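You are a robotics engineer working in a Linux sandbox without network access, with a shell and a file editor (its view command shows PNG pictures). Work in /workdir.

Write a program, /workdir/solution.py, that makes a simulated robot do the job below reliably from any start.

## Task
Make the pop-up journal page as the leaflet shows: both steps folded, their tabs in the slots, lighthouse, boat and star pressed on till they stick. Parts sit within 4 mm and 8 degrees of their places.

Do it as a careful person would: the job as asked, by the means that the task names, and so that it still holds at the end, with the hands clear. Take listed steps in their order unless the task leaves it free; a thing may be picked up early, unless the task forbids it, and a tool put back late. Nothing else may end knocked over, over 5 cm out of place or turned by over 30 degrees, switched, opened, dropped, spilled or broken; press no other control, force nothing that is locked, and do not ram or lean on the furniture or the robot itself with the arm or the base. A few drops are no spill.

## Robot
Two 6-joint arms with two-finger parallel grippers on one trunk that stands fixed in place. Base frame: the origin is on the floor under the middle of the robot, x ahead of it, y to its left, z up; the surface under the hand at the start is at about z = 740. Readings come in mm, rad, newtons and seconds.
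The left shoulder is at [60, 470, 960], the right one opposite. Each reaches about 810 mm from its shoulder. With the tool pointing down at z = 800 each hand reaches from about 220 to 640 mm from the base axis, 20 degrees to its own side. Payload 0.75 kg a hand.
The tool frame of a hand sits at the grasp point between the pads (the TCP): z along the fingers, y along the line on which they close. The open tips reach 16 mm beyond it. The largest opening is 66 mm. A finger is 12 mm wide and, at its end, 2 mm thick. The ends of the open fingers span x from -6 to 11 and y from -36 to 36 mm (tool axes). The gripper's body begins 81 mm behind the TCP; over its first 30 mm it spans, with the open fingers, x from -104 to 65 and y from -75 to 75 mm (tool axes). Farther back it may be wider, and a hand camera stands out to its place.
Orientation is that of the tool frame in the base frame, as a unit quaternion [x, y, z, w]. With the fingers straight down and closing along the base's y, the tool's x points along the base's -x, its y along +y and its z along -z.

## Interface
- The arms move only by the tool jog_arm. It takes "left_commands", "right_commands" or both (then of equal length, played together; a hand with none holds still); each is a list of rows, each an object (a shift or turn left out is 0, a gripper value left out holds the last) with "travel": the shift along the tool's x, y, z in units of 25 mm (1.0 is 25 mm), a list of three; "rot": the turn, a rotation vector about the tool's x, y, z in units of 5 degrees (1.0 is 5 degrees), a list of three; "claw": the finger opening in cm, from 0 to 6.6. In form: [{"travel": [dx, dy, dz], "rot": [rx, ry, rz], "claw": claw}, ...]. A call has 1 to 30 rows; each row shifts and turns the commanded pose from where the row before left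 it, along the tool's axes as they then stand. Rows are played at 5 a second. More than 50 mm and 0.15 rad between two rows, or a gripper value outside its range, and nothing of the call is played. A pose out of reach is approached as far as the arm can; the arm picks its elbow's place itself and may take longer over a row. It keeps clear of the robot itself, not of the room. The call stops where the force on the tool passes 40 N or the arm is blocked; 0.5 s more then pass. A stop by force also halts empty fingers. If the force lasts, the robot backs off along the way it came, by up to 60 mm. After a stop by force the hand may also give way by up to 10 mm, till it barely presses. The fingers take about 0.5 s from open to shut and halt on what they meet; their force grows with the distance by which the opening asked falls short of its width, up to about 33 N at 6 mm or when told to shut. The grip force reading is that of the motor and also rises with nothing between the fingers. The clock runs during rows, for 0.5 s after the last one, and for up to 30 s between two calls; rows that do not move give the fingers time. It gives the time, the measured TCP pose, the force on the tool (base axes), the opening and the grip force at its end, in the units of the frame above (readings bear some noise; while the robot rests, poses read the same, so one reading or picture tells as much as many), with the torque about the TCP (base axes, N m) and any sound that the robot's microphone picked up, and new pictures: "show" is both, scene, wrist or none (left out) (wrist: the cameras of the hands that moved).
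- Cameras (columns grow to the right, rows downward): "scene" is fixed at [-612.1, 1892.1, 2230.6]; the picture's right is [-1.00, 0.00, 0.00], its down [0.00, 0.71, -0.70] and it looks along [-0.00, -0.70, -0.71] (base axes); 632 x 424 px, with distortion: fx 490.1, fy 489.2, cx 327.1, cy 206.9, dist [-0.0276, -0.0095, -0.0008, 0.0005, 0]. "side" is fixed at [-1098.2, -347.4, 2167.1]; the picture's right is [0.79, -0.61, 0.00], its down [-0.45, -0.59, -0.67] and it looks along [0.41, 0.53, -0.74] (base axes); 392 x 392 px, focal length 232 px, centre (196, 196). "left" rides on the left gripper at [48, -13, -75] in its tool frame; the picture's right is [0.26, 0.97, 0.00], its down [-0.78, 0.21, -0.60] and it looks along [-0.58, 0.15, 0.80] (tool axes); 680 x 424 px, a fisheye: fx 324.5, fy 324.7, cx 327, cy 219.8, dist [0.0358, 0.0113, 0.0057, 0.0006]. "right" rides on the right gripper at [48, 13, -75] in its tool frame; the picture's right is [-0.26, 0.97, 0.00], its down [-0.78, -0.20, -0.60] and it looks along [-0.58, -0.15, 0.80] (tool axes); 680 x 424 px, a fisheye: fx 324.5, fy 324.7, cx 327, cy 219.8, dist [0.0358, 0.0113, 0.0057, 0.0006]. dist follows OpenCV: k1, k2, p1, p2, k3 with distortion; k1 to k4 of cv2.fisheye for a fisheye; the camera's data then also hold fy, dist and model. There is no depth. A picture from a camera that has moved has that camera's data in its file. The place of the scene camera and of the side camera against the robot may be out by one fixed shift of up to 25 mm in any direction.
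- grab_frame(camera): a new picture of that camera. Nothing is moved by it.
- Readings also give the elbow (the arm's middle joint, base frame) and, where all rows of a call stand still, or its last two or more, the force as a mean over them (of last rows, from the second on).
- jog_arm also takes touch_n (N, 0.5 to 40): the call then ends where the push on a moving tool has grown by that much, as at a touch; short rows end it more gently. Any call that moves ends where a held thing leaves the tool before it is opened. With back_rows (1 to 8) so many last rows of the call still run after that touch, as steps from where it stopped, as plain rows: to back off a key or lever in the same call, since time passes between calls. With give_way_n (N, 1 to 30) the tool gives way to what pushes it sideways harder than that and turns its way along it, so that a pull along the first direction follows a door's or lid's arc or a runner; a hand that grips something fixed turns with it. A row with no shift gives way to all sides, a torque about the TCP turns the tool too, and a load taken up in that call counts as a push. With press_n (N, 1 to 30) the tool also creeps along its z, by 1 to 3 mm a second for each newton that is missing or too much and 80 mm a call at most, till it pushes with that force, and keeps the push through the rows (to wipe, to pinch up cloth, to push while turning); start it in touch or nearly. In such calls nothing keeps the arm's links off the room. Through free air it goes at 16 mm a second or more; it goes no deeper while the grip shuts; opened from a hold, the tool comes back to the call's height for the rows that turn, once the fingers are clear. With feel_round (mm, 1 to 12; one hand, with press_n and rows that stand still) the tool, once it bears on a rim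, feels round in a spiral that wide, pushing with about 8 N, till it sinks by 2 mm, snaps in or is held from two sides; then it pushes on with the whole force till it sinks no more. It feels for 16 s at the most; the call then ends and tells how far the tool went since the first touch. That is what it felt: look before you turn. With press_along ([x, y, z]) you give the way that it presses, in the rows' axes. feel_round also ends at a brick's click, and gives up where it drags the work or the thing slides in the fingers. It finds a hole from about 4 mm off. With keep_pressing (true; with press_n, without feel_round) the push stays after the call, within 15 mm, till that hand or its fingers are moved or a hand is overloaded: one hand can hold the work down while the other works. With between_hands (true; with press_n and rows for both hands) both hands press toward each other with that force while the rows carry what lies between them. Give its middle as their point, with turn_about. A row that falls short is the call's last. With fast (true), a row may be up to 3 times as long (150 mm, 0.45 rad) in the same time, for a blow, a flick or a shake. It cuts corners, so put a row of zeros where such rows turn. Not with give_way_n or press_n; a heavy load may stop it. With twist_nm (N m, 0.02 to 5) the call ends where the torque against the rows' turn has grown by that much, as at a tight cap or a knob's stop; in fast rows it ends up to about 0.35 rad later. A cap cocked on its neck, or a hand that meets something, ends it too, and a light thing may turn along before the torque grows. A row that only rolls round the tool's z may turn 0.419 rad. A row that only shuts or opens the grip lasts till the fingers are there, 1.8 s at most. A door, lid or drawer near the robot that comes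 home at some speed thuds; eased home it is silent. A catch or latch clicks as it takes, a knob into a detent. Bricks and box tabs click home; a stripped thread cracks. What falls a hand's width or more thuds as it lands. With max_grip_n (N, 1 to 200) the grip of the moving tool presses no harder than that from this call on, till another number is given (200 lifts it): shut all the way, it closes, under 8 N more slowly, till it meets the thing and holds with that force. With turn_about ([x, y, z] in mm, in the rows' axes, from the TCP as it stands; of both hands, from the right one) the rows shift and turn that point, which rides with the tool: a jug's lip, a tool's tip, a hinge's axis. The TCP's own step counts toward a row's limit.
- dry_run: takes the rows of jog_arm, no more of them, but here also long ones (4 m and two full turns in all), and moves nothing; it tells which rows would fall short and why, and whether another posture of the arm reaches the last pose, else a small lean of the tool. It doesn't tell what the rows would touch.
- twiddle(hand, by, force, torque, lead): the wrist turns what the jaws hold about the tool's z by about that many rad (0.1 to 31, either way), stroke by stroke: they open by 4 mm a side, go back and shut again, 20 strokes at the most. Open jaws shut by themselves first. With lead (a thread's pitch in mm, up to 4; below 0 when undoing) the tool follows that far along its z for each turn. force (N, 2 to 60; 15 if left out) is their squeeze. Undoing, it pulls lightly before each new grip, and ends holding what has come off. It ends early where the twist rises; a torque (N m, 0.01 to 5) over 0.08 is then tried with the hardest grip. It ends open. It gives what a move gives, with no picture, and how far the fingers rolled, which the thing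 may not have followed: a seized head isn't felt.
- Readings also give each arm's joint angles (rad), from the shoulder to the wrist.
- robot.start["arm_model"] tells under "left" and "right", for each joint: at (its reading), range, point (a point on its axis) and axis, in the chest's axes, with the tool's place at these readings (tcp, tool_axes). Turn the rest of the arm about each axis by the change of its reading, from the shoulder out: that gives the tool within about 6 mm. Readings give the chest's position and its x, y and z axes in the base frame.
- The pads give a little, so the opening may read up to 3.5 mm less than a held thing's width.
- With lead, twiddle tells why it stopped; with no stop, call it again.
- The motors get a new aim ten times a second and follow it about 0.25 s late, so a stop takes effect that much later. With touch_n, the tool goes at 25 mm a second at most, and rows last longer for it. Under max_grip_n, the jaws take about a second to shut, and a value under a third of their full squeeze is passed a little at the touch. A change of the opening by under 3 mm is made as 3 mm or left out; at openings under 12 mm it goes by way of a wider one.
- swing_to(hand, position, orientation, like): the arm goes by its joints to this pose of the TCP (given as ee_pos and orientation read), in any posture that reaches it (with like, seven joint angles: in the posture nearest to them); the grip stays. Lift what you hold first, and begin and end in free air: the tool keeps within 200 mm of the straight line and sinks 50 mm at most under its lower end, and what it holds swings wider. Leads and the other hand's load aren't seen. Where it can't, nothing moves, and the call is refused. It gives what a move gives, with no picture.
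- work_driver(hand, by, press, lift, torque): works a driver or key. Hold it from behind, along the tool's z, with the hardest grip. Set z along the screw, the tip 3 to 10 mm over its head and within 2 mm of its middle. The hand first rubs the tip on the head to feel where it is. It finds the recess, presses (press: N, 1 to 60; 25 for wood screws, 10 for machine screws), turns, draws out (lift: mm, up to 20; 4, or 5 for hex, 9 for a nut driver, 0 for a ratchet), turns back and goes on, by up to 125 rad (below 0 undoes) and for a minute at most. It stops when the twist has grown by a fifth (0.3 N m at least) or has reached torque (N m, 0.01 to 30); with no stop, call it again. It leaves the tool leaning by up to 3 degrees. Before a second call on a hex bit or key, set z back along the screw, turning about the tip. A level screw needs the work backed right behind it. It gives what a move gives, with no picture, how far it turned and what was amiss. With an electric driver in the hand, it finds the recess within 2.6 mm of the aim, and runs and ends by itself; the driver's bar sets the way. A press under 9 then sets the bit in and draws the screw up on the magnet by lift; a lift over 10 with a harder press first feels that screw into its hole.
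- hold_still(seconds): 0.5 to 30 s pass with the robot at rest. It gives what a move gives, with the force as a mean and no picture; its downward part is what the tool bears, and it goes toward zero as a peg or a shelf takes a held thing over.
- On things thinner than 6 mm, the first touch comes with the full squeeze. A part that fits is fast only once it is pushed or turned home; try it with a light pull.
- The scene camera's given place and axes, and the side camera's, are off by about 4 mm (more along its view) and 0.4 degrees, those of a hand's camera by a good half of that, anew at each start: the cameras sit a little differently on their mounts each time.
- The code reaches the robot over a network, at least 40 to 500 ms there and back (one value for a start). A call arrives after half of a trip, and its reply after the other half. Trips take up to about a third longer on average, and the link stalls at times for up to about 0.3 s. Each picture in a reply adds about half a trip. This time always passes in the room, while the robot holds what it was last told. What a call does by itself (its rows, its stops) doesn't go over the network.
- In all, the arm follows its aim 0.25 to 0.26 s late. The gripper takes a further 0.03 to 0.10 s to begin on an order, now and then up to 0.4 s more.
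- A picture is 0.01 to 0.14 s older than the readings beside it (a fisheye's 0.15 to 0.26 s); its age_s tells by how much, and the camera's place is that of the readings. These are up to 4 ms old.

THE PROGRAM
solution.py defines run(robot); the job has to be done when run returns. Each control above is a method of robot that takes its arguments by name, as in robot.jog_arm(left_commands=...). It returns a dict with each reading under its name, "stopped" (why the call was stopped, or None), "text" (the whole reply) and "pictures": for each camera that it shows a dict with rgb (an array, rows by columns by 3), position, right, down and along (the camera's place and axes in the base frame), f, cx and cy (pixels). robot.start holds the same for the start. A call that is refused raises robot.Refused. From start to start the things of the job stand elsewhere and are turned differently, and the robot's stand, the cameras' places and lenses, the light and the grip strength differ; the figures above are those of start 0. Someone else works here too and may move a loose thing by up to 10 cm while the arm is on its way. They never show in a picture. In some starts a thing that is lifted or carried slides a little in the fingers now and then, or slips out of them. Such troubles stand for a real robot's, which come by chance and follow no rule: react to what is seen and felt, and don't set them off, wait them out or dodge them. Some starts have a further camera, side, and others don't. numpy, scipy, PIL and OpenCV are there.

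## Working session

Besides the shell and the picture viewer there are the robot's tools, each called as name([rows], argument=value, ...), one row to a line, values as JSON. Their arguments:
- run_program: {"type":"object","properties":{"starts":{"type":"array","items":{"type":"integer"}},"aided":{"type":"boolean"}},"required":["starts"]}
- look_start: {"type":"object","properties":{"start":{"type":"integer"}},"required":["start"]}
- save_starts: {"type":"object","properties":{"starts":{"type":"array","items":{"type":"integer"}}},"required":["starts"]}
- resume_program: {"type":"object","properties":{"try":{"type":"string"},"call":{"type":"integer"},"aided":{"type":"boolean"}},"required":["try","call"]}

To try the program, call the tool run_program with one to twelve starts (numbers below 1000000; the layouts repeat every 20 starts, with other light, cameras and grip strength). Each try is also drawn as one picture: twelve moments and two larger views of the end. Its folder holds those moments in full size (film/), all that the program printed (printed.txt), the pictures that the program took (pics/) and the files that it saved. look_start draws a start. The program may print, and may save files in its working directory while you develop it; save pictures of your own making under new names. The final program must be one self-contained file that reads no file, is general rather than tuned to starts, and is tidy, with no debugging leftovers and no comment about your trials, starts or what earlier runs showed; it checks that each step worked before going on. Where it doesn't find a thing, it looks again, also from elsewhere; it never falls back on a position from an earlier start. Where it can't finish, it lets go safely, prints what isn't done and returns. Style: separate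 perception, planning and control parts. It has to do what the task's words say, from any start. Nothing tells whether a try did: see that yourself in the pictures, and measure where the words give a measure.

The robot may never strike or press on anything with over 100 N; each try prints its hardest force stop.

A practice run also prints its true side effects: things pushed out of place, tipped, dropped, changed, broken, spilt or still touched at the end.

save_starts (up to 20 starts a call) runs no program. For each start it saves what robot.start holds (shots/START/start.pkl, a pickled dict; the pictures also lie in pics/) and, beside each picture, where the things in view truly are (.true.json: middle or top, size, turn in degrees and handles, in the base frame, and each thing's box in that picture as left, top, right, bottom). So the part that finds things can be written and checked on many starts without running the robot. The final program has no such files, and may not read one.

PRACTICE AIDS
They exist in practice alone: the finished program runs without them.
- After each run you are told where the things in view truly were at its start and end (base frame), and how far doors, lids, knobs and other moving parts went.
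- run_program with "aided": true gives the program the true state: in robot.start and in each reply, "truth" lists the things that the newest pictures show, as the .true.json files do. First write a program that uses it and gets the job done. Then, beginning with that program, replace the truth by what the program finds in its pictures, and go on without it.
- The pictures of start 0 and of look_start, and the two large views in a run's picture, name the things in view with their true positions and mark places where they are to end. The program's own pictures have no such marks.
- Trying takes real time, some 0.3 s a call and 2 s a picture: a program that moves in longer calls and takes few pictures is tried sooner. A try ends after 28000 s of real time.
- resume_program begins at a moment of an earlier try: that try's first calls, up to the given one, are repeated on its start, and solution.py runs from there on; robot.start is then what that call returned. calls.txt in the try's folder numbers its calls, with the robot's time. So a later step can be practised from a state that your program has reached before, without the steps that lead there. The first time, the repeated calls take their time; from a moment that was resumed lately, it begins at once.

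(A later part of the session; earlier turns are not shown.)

```bash
cd /workdir && cat src/d_plan.py src/e_control.py
```

```text
# ======================================================================================
# Planning: poses of the fingertips in the kit frame
# ======================================================================================

RAISED = (3, 92, 6)             # angles of the back, top and face creases as a strip is pinched
CREASING = ((90, 20, 0), (15, 12, 116), (14, 66, 58), (13, 113, 8), (35, 65, 25))     # ... and those that it is led through
TRAVEL_Z = 165.0                # fingertips above this pass over everything on the board


def hand_axes(azimuth, lean, roll=0.0):
    """Tool axes of a hand whose fingers point down and, by lean, toward the azimuth (degrees)."""
    return about(Z, azimuth) @ about(Y, -lean) @ np.diag([-1.0, 1.0, -1.0]) @ about(Z, roll)


def from_side(side, lean, roll=0.0):
    """Tool axes of a hand that comes in from its own side, its fingers closing along x."""
    return hand_axes(-90 * side, lean, roll * side)


def placed(axes, feature, point):
    """The pose that puts a feature, given from the fingertips in tool axes, on a point."""
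    return Pose(vec(*point) - axes @ vec(*feature), axes)


def in_xz(degrees):
    return vec(math.cos(math.radians(degrees)), 0, math.sin(math.radians(degrees)))


def park_pose(side):
    return Pose((30, 330 * side, 250), hand_axes(0, 0))


def survey_poses(side):
    """Views from which a hand looks for the page."""
    return [Pose((x, y * side, 200), hand_axes(0, 0)) for x, y in ((60, 20), (60, 130), (170, 20), (60, -70))]


def calibration_poses(side):
    return [Pose((20, 60 * side, 120), hand_axes(0, 0)), Pose((100, 90 * side, 100), from_side(side, 30)),
            Pose((170, 80 * side, 60), from_side(side, 35, -20))]


def hold_pose(step, x=None):
    """Where the other hand holds the page down while a step is worked on."""
    spot, y, lean = step.hold
    return placed(hand_axes(106 * step.side, lean), (TIP_HALF, 0, 0), (spot if x is None else x, y, 0))


def flick_pose(step, x, z, tilt=8.0):
    """The corner of the open hand's far finger at the strip's end, beside the tab."""
    return placed(from_side(step.side, 36, -tilt), (TIP_HALF, step.side * FULL_OPENING / 2, 0),
                  (x, step.y + step.side * (step.half_width - 10), z))


def lifting_poses(step, touch, shapes):
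    """The far finger, which touches the flat strip's end at this point, drags the end up through these shapes."""
    ends = [touch + step.corners(folds)[3] - step.corners((0, 0, 0))[3] for folds in shapes]
    return [flick_pose(step, x, z, max(8, 0.25 * sum(folds))) for (x, _, z), folds in zip(ends, shapes)]


def raising_poses(step):
    """The far finger, from under the strip's end, stands its top and face panels up."""
    points = [step.corners((0, top, 2))[3] - 18 * in_xz(max(72, top)) for top in (12, 30, 45, 60, 75)]
    return [flick_pose(step, x, z, 20) for x, _, z in points]


def pinch_pose(step, folds, back_off=0.0):
    """The fingertips on the face panel, coming over its free end."""
    heading = sum(folds)
    point = step.corners(folds)[2] + (step.face_length - 18 + back_off) * in_xz(heading) + (0, 16 * step.side, 0)
    return Pose(point, about(Y, 90 - heading) @ from_side(step.side, 10))


def creasing_poses(step, start, end):
    start, end = vec(*start), vec(*end)
    return [pinch_pose(step, start + (end - start) * k / 12) for k in range(1, 13)]


def over_strip(step, x, z):
    return Pose((x, step.y + 10 * step.side, z), from_side(step.side, 20))


def push_over_poses(step, angle):
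    """The shut fingers push the back panel over from behind, up to this angle."""
    way = [vec(1.25, 0, 0.48), vec(0.77, 0, 0.48)] + [0.81 * in_xz(a) for a in np.linspace(62, angle, 4)]
    return [over_strip(step, HINGE_X + step.height * x, step.height * z) for x, _, z in way]


def astride(step, far_x, z, opening):
    """The hand astride the step, its far fingertip at far_x."""
    return over_strip(step, far_x - opening / 2, z)


def step_view(step):
    return Pose((50, step.y + 75 * step.side, 85), from_side(step.side, 25))


def part_view(part, at):
    """A view of a part that waits at this pose."""
    return at @ Pose((-65, 0, 105), hand_axes(0, 0))


def cutout_grip(part):
    """The fingertips in a cutout's frame."""
    return Pose((0, 0, part.grip_z), from_side(part.step.side, 10))


def cutout_landing(part, gap, z, lean=0.0):
    """A cutout in front of its place, leaning toward the step."""
    return Pose(vec(*part.place) + (-gap, 0, z), about(Y, lean))


def round_cutout(part, cutout, z):
    """The hand astride a step and the cutout that leans on it."""
    step = part.step
    ledge = cutout.apply((0, 0, step.height))[0]
    shear = (ledge - part.place[0]) * min(1.0, z / step.height)
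    return Pose((part.place[0] + shear + step.depth / 2, step.y, z), from_side(step.side, 35))


def star_axes(pitch):
    """Tool axes of a hand that comes from the left, pitched down this far, one finger over the other."""
    return hand_axes(-90, 90 - pitch, -90)


def in_yz(degrees):
    return vec(0, math.cos(math.radians(degrees)), math.sin(math.radians(degrees)))


def star_grip(back_off=0.0):
    """The fingertips round the star's left point, in its frame."""
    return placed(star_axes(32), (0, 2, -9), (0, STAR_POINT + 0.5 + back_off, 0))


def star_tipped(degrees):
    """The fingertips as they tip the star up over its block's far edge, in its frame at rest."""
    return placed(star_axes(32), (0, 0, -9), (STAR_POINT + 0.5) * Y + 46 * (in_yz(degrees) - Y))


def star_hover(z):
    """The star as it hangs in the fingers, its far point this high over where that belongs."""
    return placed(about(X, 49), -STAR_POINT * Y, vec(*STAR.place) + (0, -STAR_POINT, z))


def star_landing(touch):
    """From where the star's far point touches the page, the fingertips bend the rest down after it."""
    return [touch.shifted(49 * (in_yz(degrees) - in_yz(49))) for degrees in (49, 40, 30, 21, 13)]


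def star_view():
    return Pose((-40, 15, 75), hand_axes(82, 20, 85))


def star_pin():
    """The right hand's fingertips on the star's far half."""
    return Pose(vec(*STAR.place) + (0, -16, 1.6), hand_axes(80, 27, 90))


def star_presses():
    return [Pose(vec(*STAR.place) + (x, y, 0.6), hand_axes(0, 0)) for x, y in ((0, 0), (0, 14), (-12, 0), (0, -14), (7, 0))]


# ======================================================================================
# Control
# ======================================================================================

ROW_SHIFT, ROW_TURN, CALL_ROWS = 25.0, math.radians(5), 30     # units and size of a jog_arm call
LEAST_ELBOW = 0.42              # rad; straighter than this the arm is at the end of its reach
LEAST_WRIST = 0.12
MOST_BIAS = vec(4, 4, 4, 0.02, 0.02, 0.02)      # learnt from one move
TABLE_Z = 750.0                 # about the page's height in the base frame


class Arm:
    """One arm, moved by the true pose of its fingertips in the kit frame."""

    def __init__(self, robot, hand, kit):
        self.robot, self.hand, self.partner = robot, hand, None
        self.side = 1.0 if hand == "left" else -1.0
        self.kinematics = Kinematics(robot.start, hand)
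        self.clicks = 0
        self.ways = np.zeros(6)
        self.read(robot.start)
        self.command = self.read_pose       # what the robot has been told, in its own terms
        self.goal = self.q                  # the joint readings that are wanted
        self.bias = np.zeros(6)             # what the commands lack beyond the servos' model
        self.push = np.zeros(3)             # the force that the fingertips are to exert
        seat = self.read_pose.inverse() @ Picture(robot.start["pictures"][hand]).read_pose
        self.calibration = Calibration(self.kinematics, kit, seat)

    # ---- readings

    def read(self, reply):
        def value(name):
            return np.array(reply[f"{self.hand}_{name}"], float)

        self.read_pose = Pose(value("ee_pos"), Rotation.from_quat(value("orientation")).as_matrix())
        self.q = self.kinematics.joints_read(value("joint angles")[JOINTS], self.read_pose)
        self.force = value("contact_force")
        self.opening = float(value("grip_width"))
        self.reply = reply

    @property
    def tip(self):
        return self.calibration.tip(self.q, self.ways)

    @property
    def aim(self):
        """Where the fingertips are meant to be."""
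        return self.calibration.tip(self.goal)

    # ---- paths, as lists of joint readings, one for each row

    def usable(self, q):
        low, high = self.kinematics.limits.T
        return (q is not None and q[2] > LEAST_ELBOW and q[4] > LEAST_WRIST
                and bool(np.all((q > low + 0.05) & (q < high - 0.05))))

    def posture(self, tip):
        """The joint readings for a pose of the fingertips, with the wrist bent the usual way."""
        seed = self.kinematics.rest.copy()
        seed[[1, 2, 3, 4]] = 0.5, 1.2, 0.0, 1.3
        for roll in (0.0, 2.0, -2.0):
            seed[5] = roll
            q = self.calibration.joints(tip, seed)
            if q is not None:
                if q[4] < 0:
                    q[[3, 4, 5]] = q[3] + math.pi, -q[4], q[5] + math.pi
                q = self.calibration.joints(tip, (q + math.pi) % (2 * math.pi) - math.pi)
                if self.usable(q):
                    return q
        return None

    def line(self, tips, speed, spin=30.0, start=None):
        """A path straight through poses of the fingertips, at mm and degrees a second."""
        q = self.goal if start is None else start
        here, path = self.calibration.tip(q), []
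        for tip in tips:
            change = tip.minus(here)
            rows = max(1, math.ceil(5 * max(np.linalg.norm(change[:3]) / speed,
                                            math.degrees(np.linalg.norm(change[3:])) / spin)))
            for k in range(1, rows + 1):
                q = self.calibration.joints(here.nudged(change * k / rows), q)
                if not self.usable(q):
                    raise Trouble(f"the {self.hand} arm can't reach {tip.p.round()}")
                path.append(q)
            here = tip
        return path

    def sweep(self, q, start=None):
        """A path on which the joints turn evenly to q."""
        start = self.goal if start is None else start
        poses = [self.kinematics.pose(start + (q - start) * k / 10) for k in range(11)]
        steps = np.array([b.minus(a) for a, b in zip(poses, poses[1:])])
        rows = math.ceil(10 * max(np.linalg.norm(steps[:, :3], axis=1).max() / 25,
                                  np.linalg.norm(steps[:, 3:], axis=1).max() / 0.11, 0.1))
        return [start + (q - start) * k / rows for k in range(1, rows + 1)]

    # ---- playing paths

    def _command(self, q, ways, torques):
        return self.kinematics.pose(q + Servos.lead(self.kinematics.weight_torques(q), ways, torques)).nudged(self.bias)

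    def commands(self, path, push):
        """What to tell the robot for a path, over which the fingertips' push changes evenly to the one given."""
        commands, reached = [], self.goal.copy()
        for k, q in enumerate(path, 1):
            moving = np.abs(q - reached) > 5e-4
            self.ways[moving], reached[moving] = np.sign(q - reached)[moving], q[moving]
            tool, points, axes = self.kinematics.chain(q)
            force = self.calibration.kit().R @ (self.push + (push - self.push) * k / len(path))
            torques = 1e-3 * np.cross(axes, tool.apply(TIP.p) - points) @ force
            commands.append(self._command(q, self.ways, torques))
        self.goal, self.push = path[-1], push
        return commands

    def _row(self, command, opening):
        local = self.command.inverse() @ command
        self.command = command
        row = {"travel": (local.p / ROW_SHIFT).tolist(), "rot": (rotvec_of(local.R) / ROW_TURN).tolist()}
        return row if opening is None else {**row, "claw": opening / 10}

    def play(self, commands, openings=(), **options):
        """Plays commanded poses, with the openings that go with the first of them."""
        waiting = list(zip_longest(commands, openings))
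        while waiting:
            rows = [self._row(*entry) for entry in waiting[:CALL_ROWS]]
            reply = self.robot.jog_arm(**{f"{self.hand}_commands": rows}, **options)
            self.read(reply)
            self.clicks += "click" in str(reply.get("heard"))
            reason = reply["stopped"] or next((reply[key] for key in reply if "out of reach" in key), None)
            played = len(rows)
            if reason:
                self.command = self._command(self.q, 0, 0)
                self.partner.take_up(reply)
                if "left the tool" not in reason:
                    raise Trouble(f"the {self.hand} arm was stopped: {reason}")
                played = int(re.search(r"row (\d+)", reason).group(1)) - 1
            waiting = waiting[played:]

    def take_up(self, reply):
        """A stop of the other arm also halts this one where it is: it takes up its push again."""
        self.read(reply)
        self.command = self._command(self.q, 0, 0)
        if self.push.any():
            self.follow([self.goal], self.push)

    def wait(self, rows=1, **options):
        self.play([self.command] * rows, **options)

    def follow(self, path, push=(0, 0, 0), opening=None, evenly=False, free=False, **options):
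        """Plays a path, going to an opening at once or evenly along it.

        In free air the arm learns its bias from where it comes to rest.
        """
        commands, openings = self.commands(path, vec(*push)), [] if opening is None else [opening]
        if evenly:
            openings = np.linspace(min(self.opening, FULL_OPENING), opening, len(path) + 1)[1:].tolist()
        self.play(commands + commands[-1:], openings, **options)
        if free:
            self.bias += 0.5 * np.clip(self.kinematics.pose(self.goal).minus(self.read_pose), -MOST_BIAS, MOST_BIAS)

    def restart(self):
        """Tells the robot anew where the hand is to be, so that its command is known."""
        pose = self.read_pose.shifted((0, 0, 10))
        self.read(self.robot.swing_to(hand=self.hand, position=pose.p.tolist(),
                                      orientation=Rotation.from_matrix(pose.R).as_quat().tolist()))
        self.command, self.goal, self.push = pose, self.q, np.zeros(3)

    def settle(self, within=1.0, axes=(1, 1, 1), tries=8):
        """Makes up, in free air, for what the last move fell short or overshot by."""
        aim, goal = self.aim, self.goal
        for k in range(tries):
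            if np.linalg.norm((self.tip.p - aim.p) * axes) < within * (1 + k / tries):
                return
            self.goal = self.q
            self.follow([goal], free=True)

    def move(self, *tips, speed=80.0, spin=30.0, **options):
        self.follow(self.line(tips, speed, spin), **options)

    def swing(self, tip, **options):
        q = self.posture(tip)
        if q is None:
            raise Trouble(f"the {self.hand} arm can't reach {tip.p.round()}")
        self.follow(self.sweep(q), free=True, **options)

    def grip(self, opening, force=None):
        options = {} if force is None else {"max_grip_n": force}
        self.play([self.command] * 2, [opening], **options)

    # ---- the hand's camera

    def snap(self):
        """A picture at rest, placed by the calibration."""
        before = self.q
        self.wait(show="wrist")
        if np.abs(self.q - before).max() > 2.5e-3:
            self.wait(2, show="wrist")
        picture = Picture(self.reply["pictures"][self.hand])
        picture.pose = self.calibration.camera(self.q, self.ways)
        return picture

    def look(self, flat_steps, slid=3.0):
        """A picture placed by the page's edges, which renews the page's place.  None if they aren't where they were."""
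        picture = self.snap()
        self.calibration.loosen(slid)
        spread = self.calibration.camera_spread(self.q)
        doubt = 3 * (spread[3:].max() + spread[:3].max() / 150) * picture.focal[0]
        reaches = [r for r in (40, 28, 18, 10, 6) if r < 1.5 * doubt] + [4, 2.5]
        return self._accept(picture, fit_camera(picture, picture.pose, kit_edges(flat_steps), reaches, 4 * spread), 35)

    def search(self, flat_steps):
        """Like look, for a page that may lie anywhere in the picture."""
        picture = self.snap()
        fit = locate(picture, flat_steps)
        if fit.support >= 80:
            found = picture.pose @ fit.pose.inverse()
            self.calibration.move_kit(Pose((*found.p[:2], 0), about(Z, math.degrees(rotvec_of(found.R)[2]))))
            self.calibration.loosen(30.0)
        return self._accept(picture, fit, 80)

    def _accept(self, picture, fit, least_support):
        if fit.support < least_support:
            return None
        self.calibration.add(self.q, self.ways, fit)
        picture.pose = self.calibration.camera(self.q, self.ways)
        return picture

    def find_fingers(self, picture):
        fit = fit_camera(picture, self.calibration.camera_seat(), finger_edges(self.opening), (16, 10, 6, 3, 2),
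                         Calibration.SPREAD[Calibration.SEAT])
        if fit.support >= 40:
            self.calibration.add_seat(fit)
```

```bash
cd /workdir && cat src/f_job.py
```

```text
# ======================================================================================
# The job
# ======================================================================================

HOLD_FORCE = 18.0
STAR_LEAST_X = 286.0            # nearer to the robot's body than this, the page's star place is out of reach


class Job:
    def __init__(self, robot):
        self.robot = robot
        self.flat = list(STEPS)         # the steps whose strips still lie flat
        kit = self.first_glance()
        self.arms = {side: Arm(robot, hand, kit) for side, hand in ((1, "left"), (-1, "right"))}
        for side, arm in self.arms.items():
            arm.partner = self.arms[-side]

    def first_glance(self):
        """Roughly where the page lies in the base frame, or else the middle of the hands' reach."""
        support, kit = 100, Pose((330, 0, TABLE_Z))
        for hand in ("left", "right"):
            picture = Picture(self.robot.start["pictures"][hand])
            picture.pose = picture.read_pose.shifted((0, 0, -TABLE_Z))
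            fit = locate(picture, self.flat)
            if fit.support > support:
                found = picture.read_pose @ fit.pose.inverse()
                support, kit = fit.support, Pose((*found.p[:2], TABLE_Z), about(Z, math.degrees(rotvec_of(found.R)[2])))
        return kit

    # ---- getting about

    def rise(self, arm, z=TRAVEL_Z):
        here = arm.aim
        if here.p[2] < z:
            arm.move(here.shifted((0, 0, z - here.p[2])), free=True)

    def travel(self, arm, pose, z=TRAVEL_Z, **options):
        """Up, across at height z and straight down to a pose."""
        self.rise(arm, z)
        arm.swing(pose.shifted((0, 0, max(0.0, z - pose.p[2]))), **options)
        if pose.p[2] < z:
            arm.move(pose, free=True)

    def park(self, arm):
        self.travel(arm, park_pose(arm.side), opening=FULL_OPENING)

    def survey(self, arm):
        for pose in survey_poses(arm.side):
            self.travel(arm, pose)
            picture = arm.search(self.flat)
            if picture:
                return picture
        raise Trouble("the page is not to be seen")

    def calibrate(self):
        for arm in self.arms.values():
            arm.restart()
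        self.park(self.arms[1])
        for arm in (self.arms[-1], self.arms[1]):
            arm.find_fingers(self.survey(arm))
            for pose in calibration_poses(arm.side):
                arm.swing(pose)
                picture = arm.look(self.flat, slid=0.0)
                if picture:
                    arm.find_fingers(picture)
            arm.home = arm.calibration.kit()
            self.park(arm)

    # ---- folding

    def hold(self, step, x=None):
        arm, pose = self.arms[-step.side], hold_pose(step, x)
        self.travel(arm, pose.shifted((0, 0, 70)), opening=FULL_OPENING)
        arm.look(self.flat)
        arm.grip(0, 200)
        arm.move(pose.shifted((0, 0, 8)), free=True)
        arm.settle(2.0)
        arm.move(pose, speed=15)
        arm.follow([arm.goal] * 3, push=(0, 0, -HOLD_FORCE))

    def draw_page(self, step, least_x):
        """Takes the page by a folded step and slides it away from the robot's body, if it lies nearer than this."""
        arm = self.arms[step.side]
        short = least_x - arm.calibration.kit().p[0]
        if short < 3:
            return
        wide = min(FULL_OPENING, step.depth + 22)
        grip = Pose((step.slot_x + step.depth / 2, step.y - 15 * step.side, 0.4 * step.height), from_side(step.side, 10))
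        self.travel(arm, grip.shifted((0, 0, 0.6 * step.height + 8)), z=100, opening=wide)
        arm.settle(1.5)
        arm.move(grip, speed=30)
        arm.grip(0, 12)
        arm.wait(5)
        start = arm.tip.p
        arm.move(grip.shifted((short, 0, 0)), speed=15, push=(0.7, 0, 0))
        arm.follow([arm.goal])
        arm.grip(wide)
        slid = Pose((arm.tip.p - start) * (1, 1, 0))
        arm.move(arm.aim.shifted((0, 0, 70)), speed=30)
        for arm in self.arms.values():
            arm.calibration.move_kit(slid)
            arm.calibration.loosen(4.0)

    def unhold(self, step):
        arm = self.arms[-step.side]
        arm.follow([arm.goal] * 3)
        arm.move(arm.aim.shifted((0, 0, 15)), speed=20)

    def feel_for_end(self, step):
        """Slides the far finger along the mat against the strip's end and tells where it comes to rest."""
        arm, end = self.arms[step.side], step.flat_end
        arm.move(flick_pose(step, end + 6, MAT_Z), speed=10, push=(0, 0, -3))
        arm.move(flick_pose(step, end - 2, MAT_Z), speed=10, push=(-1.6, 0, -2))
        return arm.tip.apply((TIP_HALF, step.side * FULL_OPENING / 2, 0))

    def bend_up(self, step):
        """Drags the strip's end up by friction, first a little for a better hold, then till it stays bent."""
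        arm, end = self.arms[step.side], step.flat_end
        arm.move(flick_pose(step, end + 7, 40), flick_pose(step, end + 7, 4), free=True)
        poses = lifting_poses(step, self.feel_for_end(step), [(0, 0, 0), (1.5, 1.5, 1)])
        arm.move(poses[0], push=(-1.7, 0, -1))
        arm.move(poses[1], speed=10, push=(-1.7, 0, 0))
        arm.move(poses[1].shifted((7, 0, -2)), speed=10)
        poses = lifting_poses(step, self.feel_for_end(step), [(0, 0, 0), (2, 4, 4), (3, 10, 7), (6, 21, 11), (9, 33, 14)])
        arm.move(poses[0], push=(-1.7, 0, -1))
        arm.move(*poses[1:3], speed=20, push=(-1.7, 0, 0))
        arm.move(*poses[3:], speed=40, push=(-1.2, 0, 0))
        arm.move(flick_pose(step, end + 7, 55), speed=30)

    def raise_strip(self, step):
        """Gets a finger under the strip, raises it and pinches its face panel."""
        arm, end = self.arms[step.side], step.flat_end
        self.travel(arm, flick_pose(step, end - 30, 70, 20), opening=FULL_OPENING)
        arm.look(self.flat)
        self.flat.remove(step)
        for _ in range(7):
            self.bend_up(step)
            arm.move(flick_pose(step, end + 7, 1.5, 20), free=True)
            arm.move(*raising_poses(step), speed=30)
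            arm.move(pinch_pose(step, RAISED), speed=20, spin=15, opening=16, evenly=True)
            arm.grip(0)
            arm.wait(2)
            if arm.opening > 0.3:
                return
            arm.move(flick_pose(step, end - 65, 135, 20), flick_pose(step, end - 10, 95, 20), opening=FULL_OPENING)
        raise Trouble("the strip keeps slipping away")

    def crease(self, step):
        arm, folds = self.arms[step.side], RAISED
        for target in CREASING:
            arm.move(*creasing_poses(step, folds, target), speed=60, spin=40)
            folds = target
        arm.grip(50)
        arm.move(pinch_pose(step, folds, 40), speed=40)

    def push_over(self, step):
        """Pushes the back panel upright, and on beyond that if it springs back."""
        arm = self.arms[step.side]
        for angle in (88, 132):
            poses = push_over_poses(step, angle)
            clear = poses[2].shifted((30, 0, 0))
            arm.move(poses[0].shifted((0, 0, 110)), opening=0, free=True)
            arm.move(poses[0], free=True)
            arm.move(*poses[1:], speed=30)
            arm.move(*poses[-2:1:-1], clear, speed=40)
            arm.move(clear.shifted((10, 0, 100)), opening=FULL_OPENING, free=True)
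            self.folds = self.shape(step)
            if self.folds[0] > 58:
                return

    def tuck_in(self, step):
        arm, h = self.arms[step.side], step.height
        corners = step.corners(self.folds)
        clear = corners[1][0] + 7
        self.travel(arm, astride(step, clear + 4, corners[:, 2].max() + 10, FULL_OPENING), z=130)
        for x, z in ((clear, h + 15), (clear, h), (clear - 2, 0.8 * h), (HINGE_X + 9, 0.65 * h), (HINGE_X + 3, 0.54 * h),
                     (HINGE_X + 1, 0.42 * h), (HINGE_X + 1, 0.3 * h)):
            arm.move(astride(step, x, z, FULL_OPENING), speed=20)
        shut = step.depth + 4
        arm.move(astride(step, HINGE_X + 0.5, 0.6 * h, shut), speed=15, opening=shut, evenly=True)
        arm.move(astride(step, HINGE_X + 0.5, 0.6 * h - 11, shut), speed=10)
        for k in range(1, 9):
            arm.move(astride(step, HINGE_X + 0.5 + 0.8 * k, 0.6 * h - 11 - k, shut), speed=10)
            if arm.clicks:
                break
        arm.clicks = 0
        arm.grip(FULL_OPENING)
        arm.move(arm.aim.shifted((0, 0, 90)), speed=40)

    def fold(self, step):
        self.hold(step)
        self.raise_strip(step)
        self.crease(step)
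        self.push_over(step)
        self.tuck_in(step)

    # ---- the parts

    def find(self, arm, part, expected):
        self.travel(arm, part_view(part, expected), opening=FULL_OPENING)
        return self.see_part(arm, part, expected)

    def at_home(self, arm, part):
        return arm.calibration.kit().inverse() @ arm.home @ Pose(part.home)

    def take_cutout(self, part, cutout):
        arm, grip = self.arms[part.step.side], cutout @ cutout_grip(part)
        self.travel(arm, (cutout @ Pose((0, 0, 35))) @ cutout_grip(part), z=125, opening=30)
        arm.move(grip, speed=40, free=True)
        arm.settle()
        arm.grip(0, 20)
        arm.wait(5)
        return cutout.inverse() @ arm.tip

    def stand_cutout(self, part, grip):
        arm = self.arms[part.step.side]
        arm.move(cutout_landing(part, 8, 2.5) @ grip, speed=30, free=True)
        arm.settle()
        stand = cutout_landing(part, 5, 0, 3) @ grip
        arm.move(stand, speed=10, push=(0, 0, -1))
        arm.grip(7)
        arm.move(stand.shifted((0, 0, -7)), speed=10, push=(0, 0, -3))
        arm.move(stand.shifted((4, 0, -7)), speed=10)
        arm.grip(30)
        arm.move(stand.shifted((4, 0, 40)), speed=40)

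    def place_cutout(self, part):
        arm = self.arms[part.step.side]
        grip = self.take_cutout(part, self.find(arm, part, self.at_home(arm, part)))
        arm.move(arm.aim.shifted((0, 0, 25)), speed=25)
        self.travel(arm, cutout_landing(part, 14, 60) @ grip, z=part.grip_z + 60)
        arm.look(self.flat)
        for attempt in range(2):
            self.stand_cutout(part, grip)
            self.cutout = self.find(arm, part, cutout_landing(part, 5, 0, 7))
            if attempt:
                return
            grip = self.take_cutout(part, self.cutout)
            arm.move(arm.aim.shifted((-6, 0, 5)), speed=15)

    def press_cutout(self, part):
        arm, step, cutout = self.arms[part.step.side], part.step, self.cutout
        wide = min(FULL_OPENING, step.depth + 22)
        self.travel(arm, round_cutout(part, cutout, part.grip_z + 35), z=125, opening=wide)
        self.hold(step, -25)
        arm.move(round_cutout(part, cutout, step.height + 8), speed=40, free=True)
        arm.settle()
        arm.move(round_cutout(part, cutout, step.height), round_cutout(part, cutout, step.height / 2), speed=15)
        arm.grip(0, 18)
        arm.wait(6)
        arm.move(round_cutout(part, Pose(part.place), step.height / 2), speed=10)
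        arm.wait(12)
        arm.grip(wide)
        arm.move(arm.aim.shifted((0, 0, 90)), speed=30)
        self.unhold(step)

    def take_star(self):
        arm = self.arms[1]
        star = self.find(arm, STAR, self.at_home(arm, STAR))
        self.travel(arm, star @ star_grip(25), z=130, opening=14)
        arm.settle()
        arm.move(star @ star_grip(), speed=20, free=True)
        arm.settle()
        arm.grip(0, 4)
        arm.wait(6)
        arm.move(*[star @ star_tipped(degrees) for degrees in (10, 20, 32)], speed=15)
        arm.grip(0, 15)
        arm.move(arm.aim.shifted((0, 0, 30)), speed=30)

    def press_down(self, arm, pose, force):
        arm.move(pose.shifted((0, 0, 9)), speed=40, free=True)
        arm.move(pose, speed=15)
        arm.follow([arm.goal] * 3, push=(0, 0, -force))

    def let_up(self, arm):
        arm.follow([arm.goal] * 3)
        arm.move(arm.aim.shifted((0, 0, 15)), speed=20)

    def aim_star(self):
        """Brings the held star just over its place, as the other hand's camera sees it."""
        arm, other = self.arms[1], self.arms[-1]
        other.move(star_view(), opening=FULL_OPENING, free=True)
        for z in (8, 4, 4, 4, 4):
            star = self.see_part(other, STAR, arm.tip @ self.star_grip.inverse())
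            self.star_grip = star.inverse() @ arm.tip
            miss = star_hover(4).apply(-STAR_POINT * Y) - star.apply(-STAR_POINT * Y)
            yaw = math.degrees(math.atan2(star.R[1, 0], star.R[0, 0]))
            note('miss', miss, yaw)
            if np.linalg.norm(miss) < 2.5 and abs(yaw) < 2.5:
                return arm.tip.shifted(miss - 4 * Z)
            upright = placed(about(Z, -yaw) @ star.R, -STAR_POINT * Y, star_hover(z).apply(-STAR_POINT * Y))
            arm.move(upright @ self.star_grip, speed=20, free=True)
            arm.settle()
        return arm.tip.shifted(-4 * Z)

    def lay_star(self):
        arm, other = self.arms[1], self.arms[-1]
        self.star_grip = Pose((0, STAR_POINT - 8.6, 0), about(X, -49) @ star_axes(41))
        hover = star_hover(14) @ self.star_grip
        arm.move(hover.shifted((20, 145, 55)), hover.shifted((0, 0, 25)), hover, free=True)
        self.travel(other, star_view(), opening=FULL_OPENING)
        for attempt in range(4):
            poses = star_landing(self.aim_star())
            arm.move(*poses, speed=15)
            miss = self.see_part(other, STAR, Pose(STAR.place)).p - STAR.place
            other.grip(0, 200)
            if attempt == 3:
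                break
            self.press_down(other, star_pin().shifted((0, -35, -1)), 10)
            arm.move(*poses[::-1], poses[0].shifted((0, -15, 25)), speed=20)
            self.let_up(other)
            arm.move(poses[0].shifted((0, 0, 14)), speed=20, free=True)
            other.move(star_view())
        other.move(star_pin().shifted((0, 0, 30)))
        self.press_down(other, star_pin(), 15)
        other.wait(10)
        arm.grip(10)
        arm.move(arm.aim.shifted((0, 20, 0)), speed=15)
        arm.move(arm.aim.shifted((0, 20, 30)), speed=30)
        self.let_up(other)
        other.move(star_view())
        self.park(other)

    def press_star(self):
        arm = self.arms[1]
        self.travel(arm, star_presses()[0].shifted((0, 0, 60)), z=120, opening=FULL_OPENING)
        arm.look(self.flat)
        for pose in star_presses():
            arm.move(pose.shifted((0, 0, 8)), speed=40, opening=0, free=True)
            arm.move(pose, speed=15)
            arm.follow([arm.goal] * 2, push=(0, 0, -15))
            arm.wait(8, )
            arm.move(pose.shifted((0, 0, 8)), speed=20)
```

```bash
cd /workdir && cat dev/dbg.py dev/stub.py dev/g1.py dev/g4.py dev/mk.sh dev/x.sh dev/w.sh dev/lib.py dev/views.py dev/mont.py; cat /tmp/t.py
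```

```text
import pickle, os, time, inspect, builtins
np.set_printoptions(precision=1, suppress=True, linewidth=200)
NAMES={'lighthouse':'gummed lighthouse cutout','boat':'gummed boat cutout','star':'gummed paper star'}
class Rec:
    def __init__(s, robot): s.robot=robot; s.start=robot.start; s.Refused=robot.Refused; s.log=[]; s.n=0; s.last=robot.start
    def __getattr__(s, name):
        def call(**kw):
            r=getattr(s.robot,name)(**kw); s.n+=1; s.last=r; return r
        return call
_out=[]; _pics=[]; CALL0=0; WATCH=[None]
def note(*a): _out.append(re.sub(r'\[ +','[',re.sub(r' +',' ',' '.join(str(x) for x in a))).replace('.0,',',').replace('.0]',']').replace('. ',' ').replace('.]',']'))
def things(r): return {t['name']:t for t in r.get('truth') or []}
def folds_of(r,step): return [things(r).get(f'pop-up page {step.name} {p}',{}).get('now') for p in ('back','top','face')]
def where():
    return next((f'{f.function}:{f.lineno-JOB_LINE}' for f in inspect.stack(0) if isinstance(f.frame.f_locals.get('self'),Job) and f.function not in('travel','rise','park')),'')
def true_part(T,part):
    pg=T['pop-up page']; t=T[NAMES[part.name]]; P=Pose(pg['centre'],about(Z,pg['yaw']+90))
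    c=P.inverse().apply(t['centre'])-(0,0,.8); R=about(Z,t['yaw']-pg['yaw'])
    if part is STAR: return Pose(c,R@about(X,t['tilt']))
    R=R@about(Y,90-t['tilt']); return Pose(c-R@Z*t['size'][1]/2,R)
def seen(r):
    T=things(r); out=[]; pg=T.get('pop-up page')
    if pg: out.append('pg%d,%d,%d'%(*pg['centre'][:2],pg['yaw']+90))
    w=WATCH[0]
    if isinstance(w,Step):
        f=folds_of(r,w)
        if None not in f: c=w.corners(f); out+=[np.round(f).astype(int),'tab',(c[3]+3*in_xz(sum(f)))[[0,2]]]
    elif isinstance(w,Part) and pg and NAMES[w.name] in T:
        t=T[NAMES[w.name]]; out+=[true_part(T,w).p,'yaw',t['yaw']-pg['yaw'],'tilt',t['tilt']]
        if w.step and None not in folds_of(r,w.step): out.append(np.round(folds_of(r,w.step)).astype(int))
    return out
_play=Arm.play
def play(a,commands,openings=(),**o):
    n0=a.clicks
    try: _play(a,commands,openings,**o)
    finally: note('#%d'%(a.robot.n+CALL0),where(),a.hand[0],a.tip.p.round(),'m',a.tip.p-a.aim.p,'w',a.opening,*seen(a.reply),*([a.reply['heard']] if a.reply.get('heard') else []),*(['STOP '+a.reply['stopped'][:50]] if a.reply['stopped'] else []))
Arm.play=play
_snap=Arm.snap
def snap(a):
    p=_snap(a); n=a.robot.n+CALL0; cv2.imwrite('p%03d.png'%n,p.rgb[::-1,::-1,::-1].astype(np.uint8))
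    d=a.reply['pictures'][a.hand]; _pics.append(dict(n=n,where=where(),hand=a.hand,data=dict(d),truth=a.reply.get('truth'),pic=p,opening=a.opening)); return p
Arm.snap=snap
_accept=Arm._accept
def accept(a,picture,fit,least):
    before=a.calibration.kit(); r=_accept(a,picture,fit,least); d=(before.inverse()@a.calibration.kit()).minus(Pose()); e=picture.pose.minus(fit.pose)
    note('   look',fit.support,'page moved',d[:3],np.degrees(d[5:]),'fit off',e[:3],np.degrees(e[3:])); return r
Arm._accept=accept
def dump():
    open('notes.txt','w').write('\n'.join(_out)+'\n')
    for e in _pics: p=e.pop('pic'); e['pose']=(p.pose.p,p.pose.R)
    pickle.dump(_pics,open('pics.pkl','wb'))
JOB_LINE=Job.__init__.__code__.co_firstlineno-8
def run(robot):
    robot=Rec(robot)
    try: body(robot)
    except Exception as e:
        import traceback; note(traceback.format_exc()[-900:]); print(repr(e))
    finally: dump()
def checkpoint(name,job):
    robot=job.robot
    class P(pickle.Pickler):
        def persistent_id(s,o): return 'robot' if o is robot else o.name if isinstance(o,(Step,Part)) else None
        def reducer_override(s,o):
            if isinstance(o,type) and o.__name__ in globals() and globals()[o.__name__] is o and o.__module__==__name__: return (eval,('__import__("builtins")._G["%s"]'%o.__name__,))
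            return NotImplemented
    with open(name+'.ck','wb') as f: P(f).dump((robot.n+CALL0,job))
    note('checkpoint',name,robot.n+CALL0)
def restore(run,name,robot):
    global CALL0
    builtins._G=globals()
    class U(pickle.Unpickler):
        def persistent_load(s,p): return {'robot':robot,**{o.name:o for o in(TALL,LOW,LIGHTHOUSE,BOAT,STAR)}}[p]
    CALL0,job=U(open(f'/workdir/runs/{run}/{name}.ck','rb')).load()
    return job
def true_shape(job,step):
    for a in (job.arms[-step.side],job.arms[step.side]):
        a.snap(); f=folds_of(a.reply,step)
        if None not in f: return f
    raise Trouble('no truth')
ARGS={'tall':TALL,'low':LOW,'lh':LIGHTHOUSE,'boat':BOAT}
def stages(job,names):
    for n in names:
        f,*k=n.split('.'); arg=[ARGS[x] for x in k]
        WATCH[0]=arg[0] if arg else STAR if 'star' in f else None
        (getattr(job,f) if hasattr(job,f) else lambda *a: globals()[f](job,*a))(*arg); checkpoint(n,job)
def shape(job,step):
    a=job.arms[step.side]; job.travel(a,step_view(step),z=130); a.look(job.flat); return folds_of(a.reply,step)
Job.shape=shape
def see_part(job,arm,part,expected):
    near=np.linalg.norm(expected.p-part.place)<70
    arm.look(job.flat) if near else arm.snap()
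    T=things(arm.reply)
    if 'pop-up page' not in T or NAMES[part.name] not in T: note('no truth'); return expected
    t=true_part(T,part); note('expected',expected.p,'true',t.p)
    if not near: return Pose(expected.p,expected.R)
    return t
Job.see_part=see_part
def view(job,step):
    if job.shape(step)[2]<75: raise Trouble('not latched')
def room(job): job.draw_page(LOW,STAR_LEAST_X)
def room1(job): job.draw_page(TALL,267)
def parkL(job): job.park(job.arms[1])
def parkR(job): job.park(job.arms[-1])
def last(job):
    for a in job.arms.values():
        job.travel(a,Pose((10,20*a.side,130),hand_axes(0,0)),opening=66); a.look(job.flat); job.park(a)
def fold_stages(s): return [f+'.'+s for f in('hold','raise_strip','crease','push_over','tuck_in','view')]
ALL=['calibrate']+fold_stages('tall')+['unhold.tall','parkR','room1']+fold_stages('low')+['unhold.low','parkL','room','parkR','place_cutout.lh','press_cutout.lh','parkL','place_cutout.boat','press_cutout.boat','parkR','take_star','lay_star','press_star','parkL','last']
def body(robot):
    job=Job(robot)
    stages(job,ALL)
def body(robot):
    job=restore('044_start0','room',robot)
    stages(job,ALL[ALL.index('room')+1:])
#!/bin/bash
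cd /workdir; cat src/[a-f]_*.py dev/dbg.py dev/stub.py dev/$1 > solution.py; python3 -m py_compile solution.py
#!/bin/bash
# last line of each run of calls from one program line
/workdir/dev/v.sh "$@" | awk '/^#/{k=$2; if(k!=p&&l!="")print l; p=k; l=$0; next}{if(l!="")print l; l=""; p=""; print}END{print l}' | sed -E 's/^#//; s/:[0-9]+ / /; s/ m \[[^]]*\]//' | grep -v '^ *File\|~~\|^ try\|^ stages\|^ (getattr\|Traceback' | cut -c1-125
#!/bin/bash
# very compact notes: dev/w.sh RUN from to
/workdir/dev/v.sh "$@" | sed -E 's/ m \[[^]]*\]//; s/ pg[0-9,-]+//; s/^#//; s/:[0-9]+ / /' | grep -v '^ *File\|~~\|^ try\|^ stages\|^ (getattr\|Traceback'
import glob,pickle
exec(''.join(open(f).read() for f in sorted(glob.glob('/workdir/src/[a-f]_*.py'))))
def save(f,im): cv2.imwrite(f,np.ascontiguousarray(im[...,::-1]))
exec(open('/workdir/dev/dbg.py').read()); exec(open('/workdir/dev/coll.py').read())
np.set_printoptions(precision=2, suppress=True, linewidth=200)
LAYOUTS={0:(252,30),2:(352,30),6:(302,-20),9:(252,-70),13:(352,-20),11:(302,30),12:(252,-20)}
def fake_arm(h,centre,z=750.8):
    class Rb: start=pickle.load(open('/workdir/shots/0/start.pkl','rb'))
    return Arm(Rb,h,Pose((*centre,z)))
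def pics_of(run):
    out=pickle.load(open(glob.glob(f'/workdir/runs/{run}*/pics.pkl')[0],'rb'))
    for e in out:
        e['pic']=Picture(e['data']); e['pic'].pose=Pose(*e['pose'])
    return out
def draw(pic,lines,colour=(255,0,0),size=220,scale=2,base=None,centre=None):
    px=pic.project(np.array(lines)); c=(px.reshape(-1,2).mean(0) if centre is None else centre).round().astype(int)
    im=cv2.resize(cv2.getRectSubPix(pic.rgb.astype(np.uint8),(size+1,size+1),(float(c[0]),float(c[1]))),None,fx=scale,fy=scale,interpolation=cv2.INTER_CUBIC) if base is None else base
    for l in px:
        a,b=(((l-c+size/2+.5)*scale-.5)*16).astype(int); cv2.line(im,tuple(map(int,a)),tuple(map(int,b)),colour,1,cv2.LINE_AA,4)
    return im
def sheet(ims,cols,labels=None,f='/workdir/pics/a.png'):
    ims=[np.ascontiguousarray(i[::-1,::-1]) for i in ims]
    for i,l in zip(ims,labels or []): cv2.putText(i,str(l),(3,14),0,0.5,(255,255,0),1,cv2.LINE_AA)
    ims+=[0*ims[0]]*(-len(ims)%cols); save(f,np.vstack([np.hstack(ims[k:k+cols]) for k in range(0,len(ims),cols)]))
def T_of(e): return {t['name']:t for t in e['truth'] or []}
def diff(a,b):
    d=b.inverse()@a; return np.concatenate([a.p-b.p,np.degrees(rotvec_of(a.R@b.R.T))]).round(1)
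LAST={}
_tr=trace
def trace(picture,outline,*a,**k):
    v,s=_tr(picture,outline,*a,**k); LAST['lines']=outline(v[None])[0]; return v,s
exec(open('/workdir/dev/lib.py').read())
from scipy.spatial import cKDTree
def finger_free(hand):
    m=None
    for s in range(0,20,2):
        st=pickle.load(open(f'/workdir/shots/{s}/start.pkl','rb')); g=np.asarray(st['pictures'][hand]['rgb']).mean(2)
        m=g if m is None else np.maximum(m,g)
    free=(m>85).astype(np.uint8); free=cv2.morphologyEx(free,cv2.MORPH_CLOSE,np.ones((5,5)))
    n,l=cv2.connectedComponents(free); free=(l==l[100,340]).astype(np.uint8); free[[0,-1]]=0; free[:,[0,-1]]=0
    return cv2.distanceTransform(free,cv2.DIST_L2,3),Picture(st['pictures'][hand])
FREE={h:finger_free(h) for h in('left','right')}
SEAT={h:fake_arm(h,(286,30)).calibration.seat for h in FREE}
def margin(h,tip,pts):
    d,pic=FREE[h]; cam=tip@TIP.inverse()@SEAT[h]; px=pic.project(pts,cam)
    return pic.sample(d,px).min(),cam
def body_margin(P,x=286): return (P[:,0]+x-np.interp(P[:,2],[0,92,117,152,300],[178,178,164,155,120])).min()
import sys
from PIL import Image, ImageDraw
def mont(files,out,cols=2,scale=1.0,rot=False,crop=None):
    ims=[Image.open(f).convert('RGB') for f in files]
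    if crop: ims=[i.crop(crop) for i in ims]
    if rot: ims=[i.rotate(180) for i in ims]
    ims=[i.resize((int(i.width*scale),int(i.height*scale)),Image.LANCZOS) for i in ims]
    w=max(i.width for i in ims);h=max(i.height for i in ims)
    W=Image.new('RGB',(w*cols,h*((len(ims)+cols-1)//cols)))
    for k,(im,f) in enumerate(zip(ims,files)):
        ImageDraw.Draw(im).text((3,3),f.split('/')[-1],fill=(255,0,0)); W.paste(im,((k%cols)*w,(k//cols)*h))
    W.save(out)
if __name__=='__main__':
    import argparse
    a=argparse.ArgumentParser(); a.add_argument('files',nargs='+'); a.add_argument('-o',default='/workdir/pics/a.png'); a.add_argument('-c',type=int,default=2); a.add_argument('-s',type=float,default=1); a.add_argument('-r',action='store_true'); a.add_argument('--crop',type=int,nargs=4)
    a=a.parse_args(); mont(a.files,a.o,a.c,a.s,a.r,a.crop)
exec(open('/workdir/dev/lib.py').read())
np.set_printoptions(precision=1)
P={r:{e['n']:e for e in pics_of(r)} for r in('044','049','050','051')}
ims=[];lab=[]
for r,n,part,kind in(('044',199,LIGHTHOUSE,'home'),('044',238,BOAT,'home'),('044',278,STAR,'home'),('044',211,LIGHTHOUSE,'held'),('044',216,LIGHTHOUSE,'held'),('044',250,BOAT,'held'),('044',255,BOAT,'held'),('051',222,LIGHTHOUSE,'on'),('051',296,BOAT,'on'),('049',307,STAR,'air'),('049',317,STAR,'laid'),('049',330,STAR,'flat')):
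    e=P[r][n]; pic=e['pic']; t=true_part(T_of(e),part)
    g=t@Pose((0.5,3,2) if kind=='held' else (3,-4,0),about(X,3) if kind=='held' else about(Z,3))
    sp={'home':(6,6,1.5,1,5,5) if part is not STAR else (6,6,1.5,1,1,6),'held':(1,4,4,4,1.5,1.5),'on':(4,4,.5,2,5,4),'air':(5,5,4,4,2,4),'laid':(4,4,3,5,1,4),'flat':(4,4,.3,.5,.5,5)}[kind]
    t0=time.time()
    f,sh=see_star(pic,g,sp,11 if kind=='laid' else 22 if kind=='air' else 99) if part is STAR else see_held_cutout(pic,part,g) if kind=='held' else see_cutout(pic,part,g,sp,10 if kind=='home' else -1)
    print(r,n,part.name,kind,diff(f,t),round(sh,2),round(time.time()-t0,2))
    ims.append(draw(pic,LAST['lines'],size=200)); lab.append(n)
for r,n in(('044',156),('044',178))+tuple((r,e['n']) for r in('038','039') for e in pics_of(r) if 'shape' in e['where']):
    e={e['n']:e for e in pics_of(r)}[n]; st=TALL if e['hand']=='left' else LOW
    f,sh=see_step(e['pic'],st,(70,70,60),(25,25,25)); print(r,n,f,folds_of(e,st),round(sh,2)); ims.append(draw(e['pic'],LAST['lines'],size=200)); lab.append(n)
sheet(ims,4,lab)
```

```bash
cd /workdir && cat dev/v.sh; ls runs | tail -12; dev/x.sh 051 take_star | head -90
```

```text
#!/bin/bash
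# compact view of notes: dev/v.sh RUNDIR_PREFIX [from-regex] [to-regex]
d=$(ls -d /workdir/runs/$1* | head -1)
sed -n "/${2:-#}/,/${3:-ZZZ}/p" $d/notes.txt | grep -v '^checkpoint\|page moved' | sed -E 's/ w ([0-9]+)\.[0-9]/ w\1/; s/raise_strip/raise/; s/_cutout//; s/feel_for_end/feel/' | cut -c1-150
040_start0
041_start0
042_start0
043_start0
044_start0
045_start0
046_start0
047_start0
048_start0
049_start0
050_start0
051_start0
351 take_star l [79 271 26] w14 pg302,29,-4 [83.3 228.4 28.2] yaw 4.0 tilt 0
354 take_star l [81 270 25] w14 pg302,29,-4 [83.3 228.4 28.2] yaw 4.0 tilt 0
355 take_star l [80 244 24] w14 pg302,29,-4 [83.3 228.4 28.2] yaw 4.0 tilt 0
356 take_star l [81 244 25] w14 pg302,29,-4 [83.3 228.4 28.2] yaw 4.0 tilt 0
357 take_star l [82 243 33] w0 pg302,29,-4 [83.2 229.4 37.2] yaw 2.0 tilt 31
358 take_star l [82 243 33] w0 pg302,29,-4 [83.2 229.4 37.2] yaw 2.0 tilt 31
359 take_star l [81 239 47] w0 pg302,29,-4 [82.5 225.3 38.2] yaw 2.0 tilt 29
360 take_star l [81 239 47] w0 pg302,29,-4 [82.5 225.3 38.2] yaw 2.0 tilt 29
361 take_star l [80 238 77] w0 pg302,29,-4 [82.3 227.3 64.2] yaw 2.0 tilt 41
362 lay_star l [-30 65 51] w0 pg302,29,-4 [-28.9 55.1 37.2] yaw -2.0 tilt 49
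364 lay_star r [-44 15 73] w66 pg302,29,-4 [-28.8 54.1 38.2] yaw -2.0 tilt 49
365 aim_star r [-42 14 71] w66 pg302,29,-4 [-28.8 54.1 38.2] yaw -2.0 tilt 49
366 aim_star r [-42 14 71] w66 pg302,29,-4 [-28.8 54.1 38.2] yaw -2.0 tilt 49
expected [-29.8 51.4 36 ] true [-28.8 54.1 38.2]
miss [-0.5 -2.1 -11.7] -2.0
367 aim_star l [-31 64 41] w0 pg302,29,-4 [-29.8 54 27.2] yaw 0.0 tilt 49
368 aim_star l [-31 63 43] w0 pg302,29,-4 [-30.8 53 29.2] yaw 0.0 tilt 49
369 aim_star r [-44 14 70] w66 pg302,29,-4 [-29.8 53.1 29.2] yaw 0.0 tilt 49
expected [-29.7 52.3 29.8] true [-29.8 53.1 29.2]
miss [-0.2 -1 -2.7] 0.0
370 aim_star l [-31 61 40] w0 pg302,29,-4 [-29.6 50.1 26.2] yaw 0.0 tilt 49
373 aim_star l [-32 61 40] w0 pg302,29,-4 [-30.7 52 26.2] yaw 1.0 tilt 49
374 aim_star r [-44 14 69] w66 pg302,29,-4 [-30.7 52 26.2] yaw 1.0 tilt 49
expected [-30.4 51.4 26.4] true [-30.7 52 26.2]
miss [0.4 0 0.3] 1.0
375 lay_star l [-34 77 12] w0 pg302,30,-4 [-32.2 58.9 9.2] yaw 1.0 tilt 10
376 lay_star r [-44 13 69] w66 pg302,30,-4 [-32.3 59.9 9.2] yaw 1.0 tilt 9
expected [-30 62 0.6] true [-32.3 59.9 9.2]
377 lay_star r [-43 13 68] w0 pg302,30,-4 [-32.3 59.9 9.2] yaw 1.0 tilt 9
378 press_down r [-26 11 11] w0 pg302,30,-4 [-32.3 59.9 9.2] yaw 1.0 tilt 8
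379 press_down r [-27 11 3] w0 pg302,31,-4 [-32.2 58.9 9.2] yaw 1.0 tilt 8
380 press_down r [-29 10 0] w0 pg301,31,-4 [-31.3 60 9.2] yaw 1.0 tilt 7
381 lay_star l [-31 45 63] w0 pg301,30,-4 [-29.4 34 49.2] yaw 1.0 tilt 49
382 let_up r [-27 11 1] w0 pg301,30,-4 [-29.4 34 49.2] yaw 1.0 tilt 49
383 let_up r [-28 10 18] w0 pg301,30,-4 [-28.4 34.1 50.2] yaw 1.0 tilt 49
384 lay_star l [-32 59 52] w0 pg301,30,-4 [-29.4 48.1 38.2] yaw 1.0 tilt 49
385 lay_star r [-38 14 77] w0 pg301,30,-4 [-30.5 49 37.2] yaw 1.0 tilt 49
386 aim_star r [-38 15 79] w65 pg301,30,-4 [-30.5 49 37.2] yaw 1.0 tilt 49
387 aim_star r [-38 15 80] w65 pg301,30,-4 [-30.5 49 37.2] yaw 1.0 tilt 49
expected [-30.8 49.9 37.6] true [-30.5 49 37.2]
miss [0.2 3 -10.7] 1.0
388 aim_star l [-32 61 46] w0 pg301,30,-4 [-29.6 51.1 32.2] yaw 0.0 tilt 49
391 aim_star l [-31 62 46] w0 pg301,30,-4 [-28.6 51.1 32.2] yaw -1.0 tilt 49
393 aim_star r [-37 16 82] w65 pg301,30,-4 [-28.6 51.1 32.2] yaw -1.0 tilt 49
expected [-29.8 51.8 31.1] true [-28.6 51.1 32.2]
miss [-1 0.9 -5.7] -1.0
394 aim_star l [-33 63 39] w0 pg301,30,-4 [-31.7 51.9 25.2] yaw 0.0 tilt 50
396 aim_star l [-32 63 40] w0 pg301,30,-4 [-30.7 52 26.2] yaw 0.0 tilt 49
397 aim_star r [-37 16 83] w65 pg301,30,-4 [-30.7 52 27.2] yaw 0.0 tilt 49
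expected [-29.9 52.2 26.8] true [-30.7 52 27.2]
miss [0.7 0 -0.7] 0.0
398 lay_star l [-33 81 9] w0 pg301,32,-4 [-30.3 61 8.2] yaw 1.0 tilt 1
399 lay_star r [-37 17 84] w65 pg301,32,-4 [-30.3 61 7.2] yaw 1.0 tilt 1
expected [-30 62 0.6] true [-30.3 61 7.2]
400 lay_star r [-37 16 84] w0 pg301,32,-4 [-30.3 61 7.2] yaw 1.0 tilt 1
401 press_down r [-30 11 10] w0 pg301,32,-4 [-30.3 61 7.2] yaw 1.0 tilt 1
402 press_down r [-29 10 2] w0 pg301,32,-4 [-30.3 61 7.2] yaw 1.0 tilt 1
403 press_down r [-29 11 0] w0 pg301,32,-4 [-30.3 61 7.2] yaw 1.0 tilt 1
404 lay_star l [-32 47 62] w0 pg301,32,-4 [-30.4 34 48.2] yaw 0.0 tilt 49
405 let_up r [-28 11 0] w0 pg301,32,-4 [-29.4 33 49.2] yaw 0.0 tilt 49
406 let_up r [-29 10 15] w0 pg301,32,-4 [-29.4 33 49.2] yaw 0.0 tilt 49
407 lay_star l [-32 63 50] w0 pg301,32,-4 [-29.6 51.1 36.2] yaw 0.0 tilt 49
408 lay_star r [-39 13 75] w0 pg301,32,-4 [-30.6 51 36.2] yaw 0.0 tilt 49
409 aim_star r [-41 14 75] w66 pg301,32,-4 [-30.6 51 36.2] yaw 0.0 tilt 49
410 aim_star r [-41 14 76] w66 pg301,32,-4 [-30.6 51 36.2] yaw 0.0 tilt 49
expected [-30.7 52.4 37.5] true [-30.6 51 36.2]
miss [0.6 1 -9.7] 0.0
411 aim_star l [-32 66 45] w0 pg301,32,-4 [-29.8 53.1 31.2] yaw 0.0 tilt 49
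413 aim_star l [-32 65 45] w0 pg301,32,-4 [-29.7 52.1 31.2] yaw 0.0 tilt 49
414 aim_star r [-40 15 78] w66 pg301,32,-4 [-29.7 52.1 31.2] yaw 0.0 tilt 49
expected [-30.1 52.2 30.7] true [-29.7 52.1 31.2]
miss [-0.3 -0 -4.7] 0.0
415 aim_star l [-32 65 39] w0 pg301,32,-4 [-30.7 52 25.2] yaw 0.0 tilt 49
417 aim_star l [-32 65 40] w0 pg301,32,-4 [-30.7 52 27.2] yaw 0.0 tilt 49
418 aim_star r [-40 16 79] w66 pg301,32,-4 [-29.7 52.1 27.2] yaw 0.0 tilt 49
expected [-30.2 52 26.9] true [-29.7 52.1 27.2]
miss [-0.3 -0 -0.7] 0.0
419 lay_star l [-33 83 9] w0 pg301,32,-4 [-31.5 64 8.2] yaw 1.0 tilt 3
421 lay_star r [-40 16 80] w66 pg301,32,-4 [-31.5 64 8.2] yaw 1.0 tilt 3
expected [-30 62 0.6] true [-31.5 64 8.2]
422 lay_star r [-39 16 81] w0 pg301,32,-4 [-31.5 64 8.2] yaw 1.0 tilt 2
423 press_down r [-29 10 9] w0 pg301,32,-3 [-30.4 64.5 8.2] yaw 1.0 tilt 1
424 press_down r [-28 11 1] w0 pg301,32,-3 [-30.4 64.5 8.2] yaw 1.0 tilt 0
425 press_down r [-28 11 -0] w0 pg301,32,-3 [-30.4 64.5 8.2] yaw 1.0 tilt 1
426 lay_star l [-33 49 62] w0 pg301,32,-3 [-30 36.5 48.2] yaw 0.0 tilt 49
427 let_up r [-27 12 1] w0 pg301,32,-3 [-30 36.5 48.2] yaw 1.0 tilt 49
428 let_up r [-29 11 15] w0 pg301,32,-3 [-29.9 35.5 49.2] yaw 1.0 tilt 49
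429 lay_star l [-34 66 50] w0 pg301,32,-3 [-30.8 53.5 36.2] yaw 1.0 tilt 49
430 lay_star r [-39 16 76] w0 pg301,32,-3 [-30.9 54.5 35.2] yaw 0.0 tilt 49
431 aim_star r [-40 16 77] w66 pg301,32,-3 [-30.9 54.5 35.2] yaw 0.0 tilt 49
```

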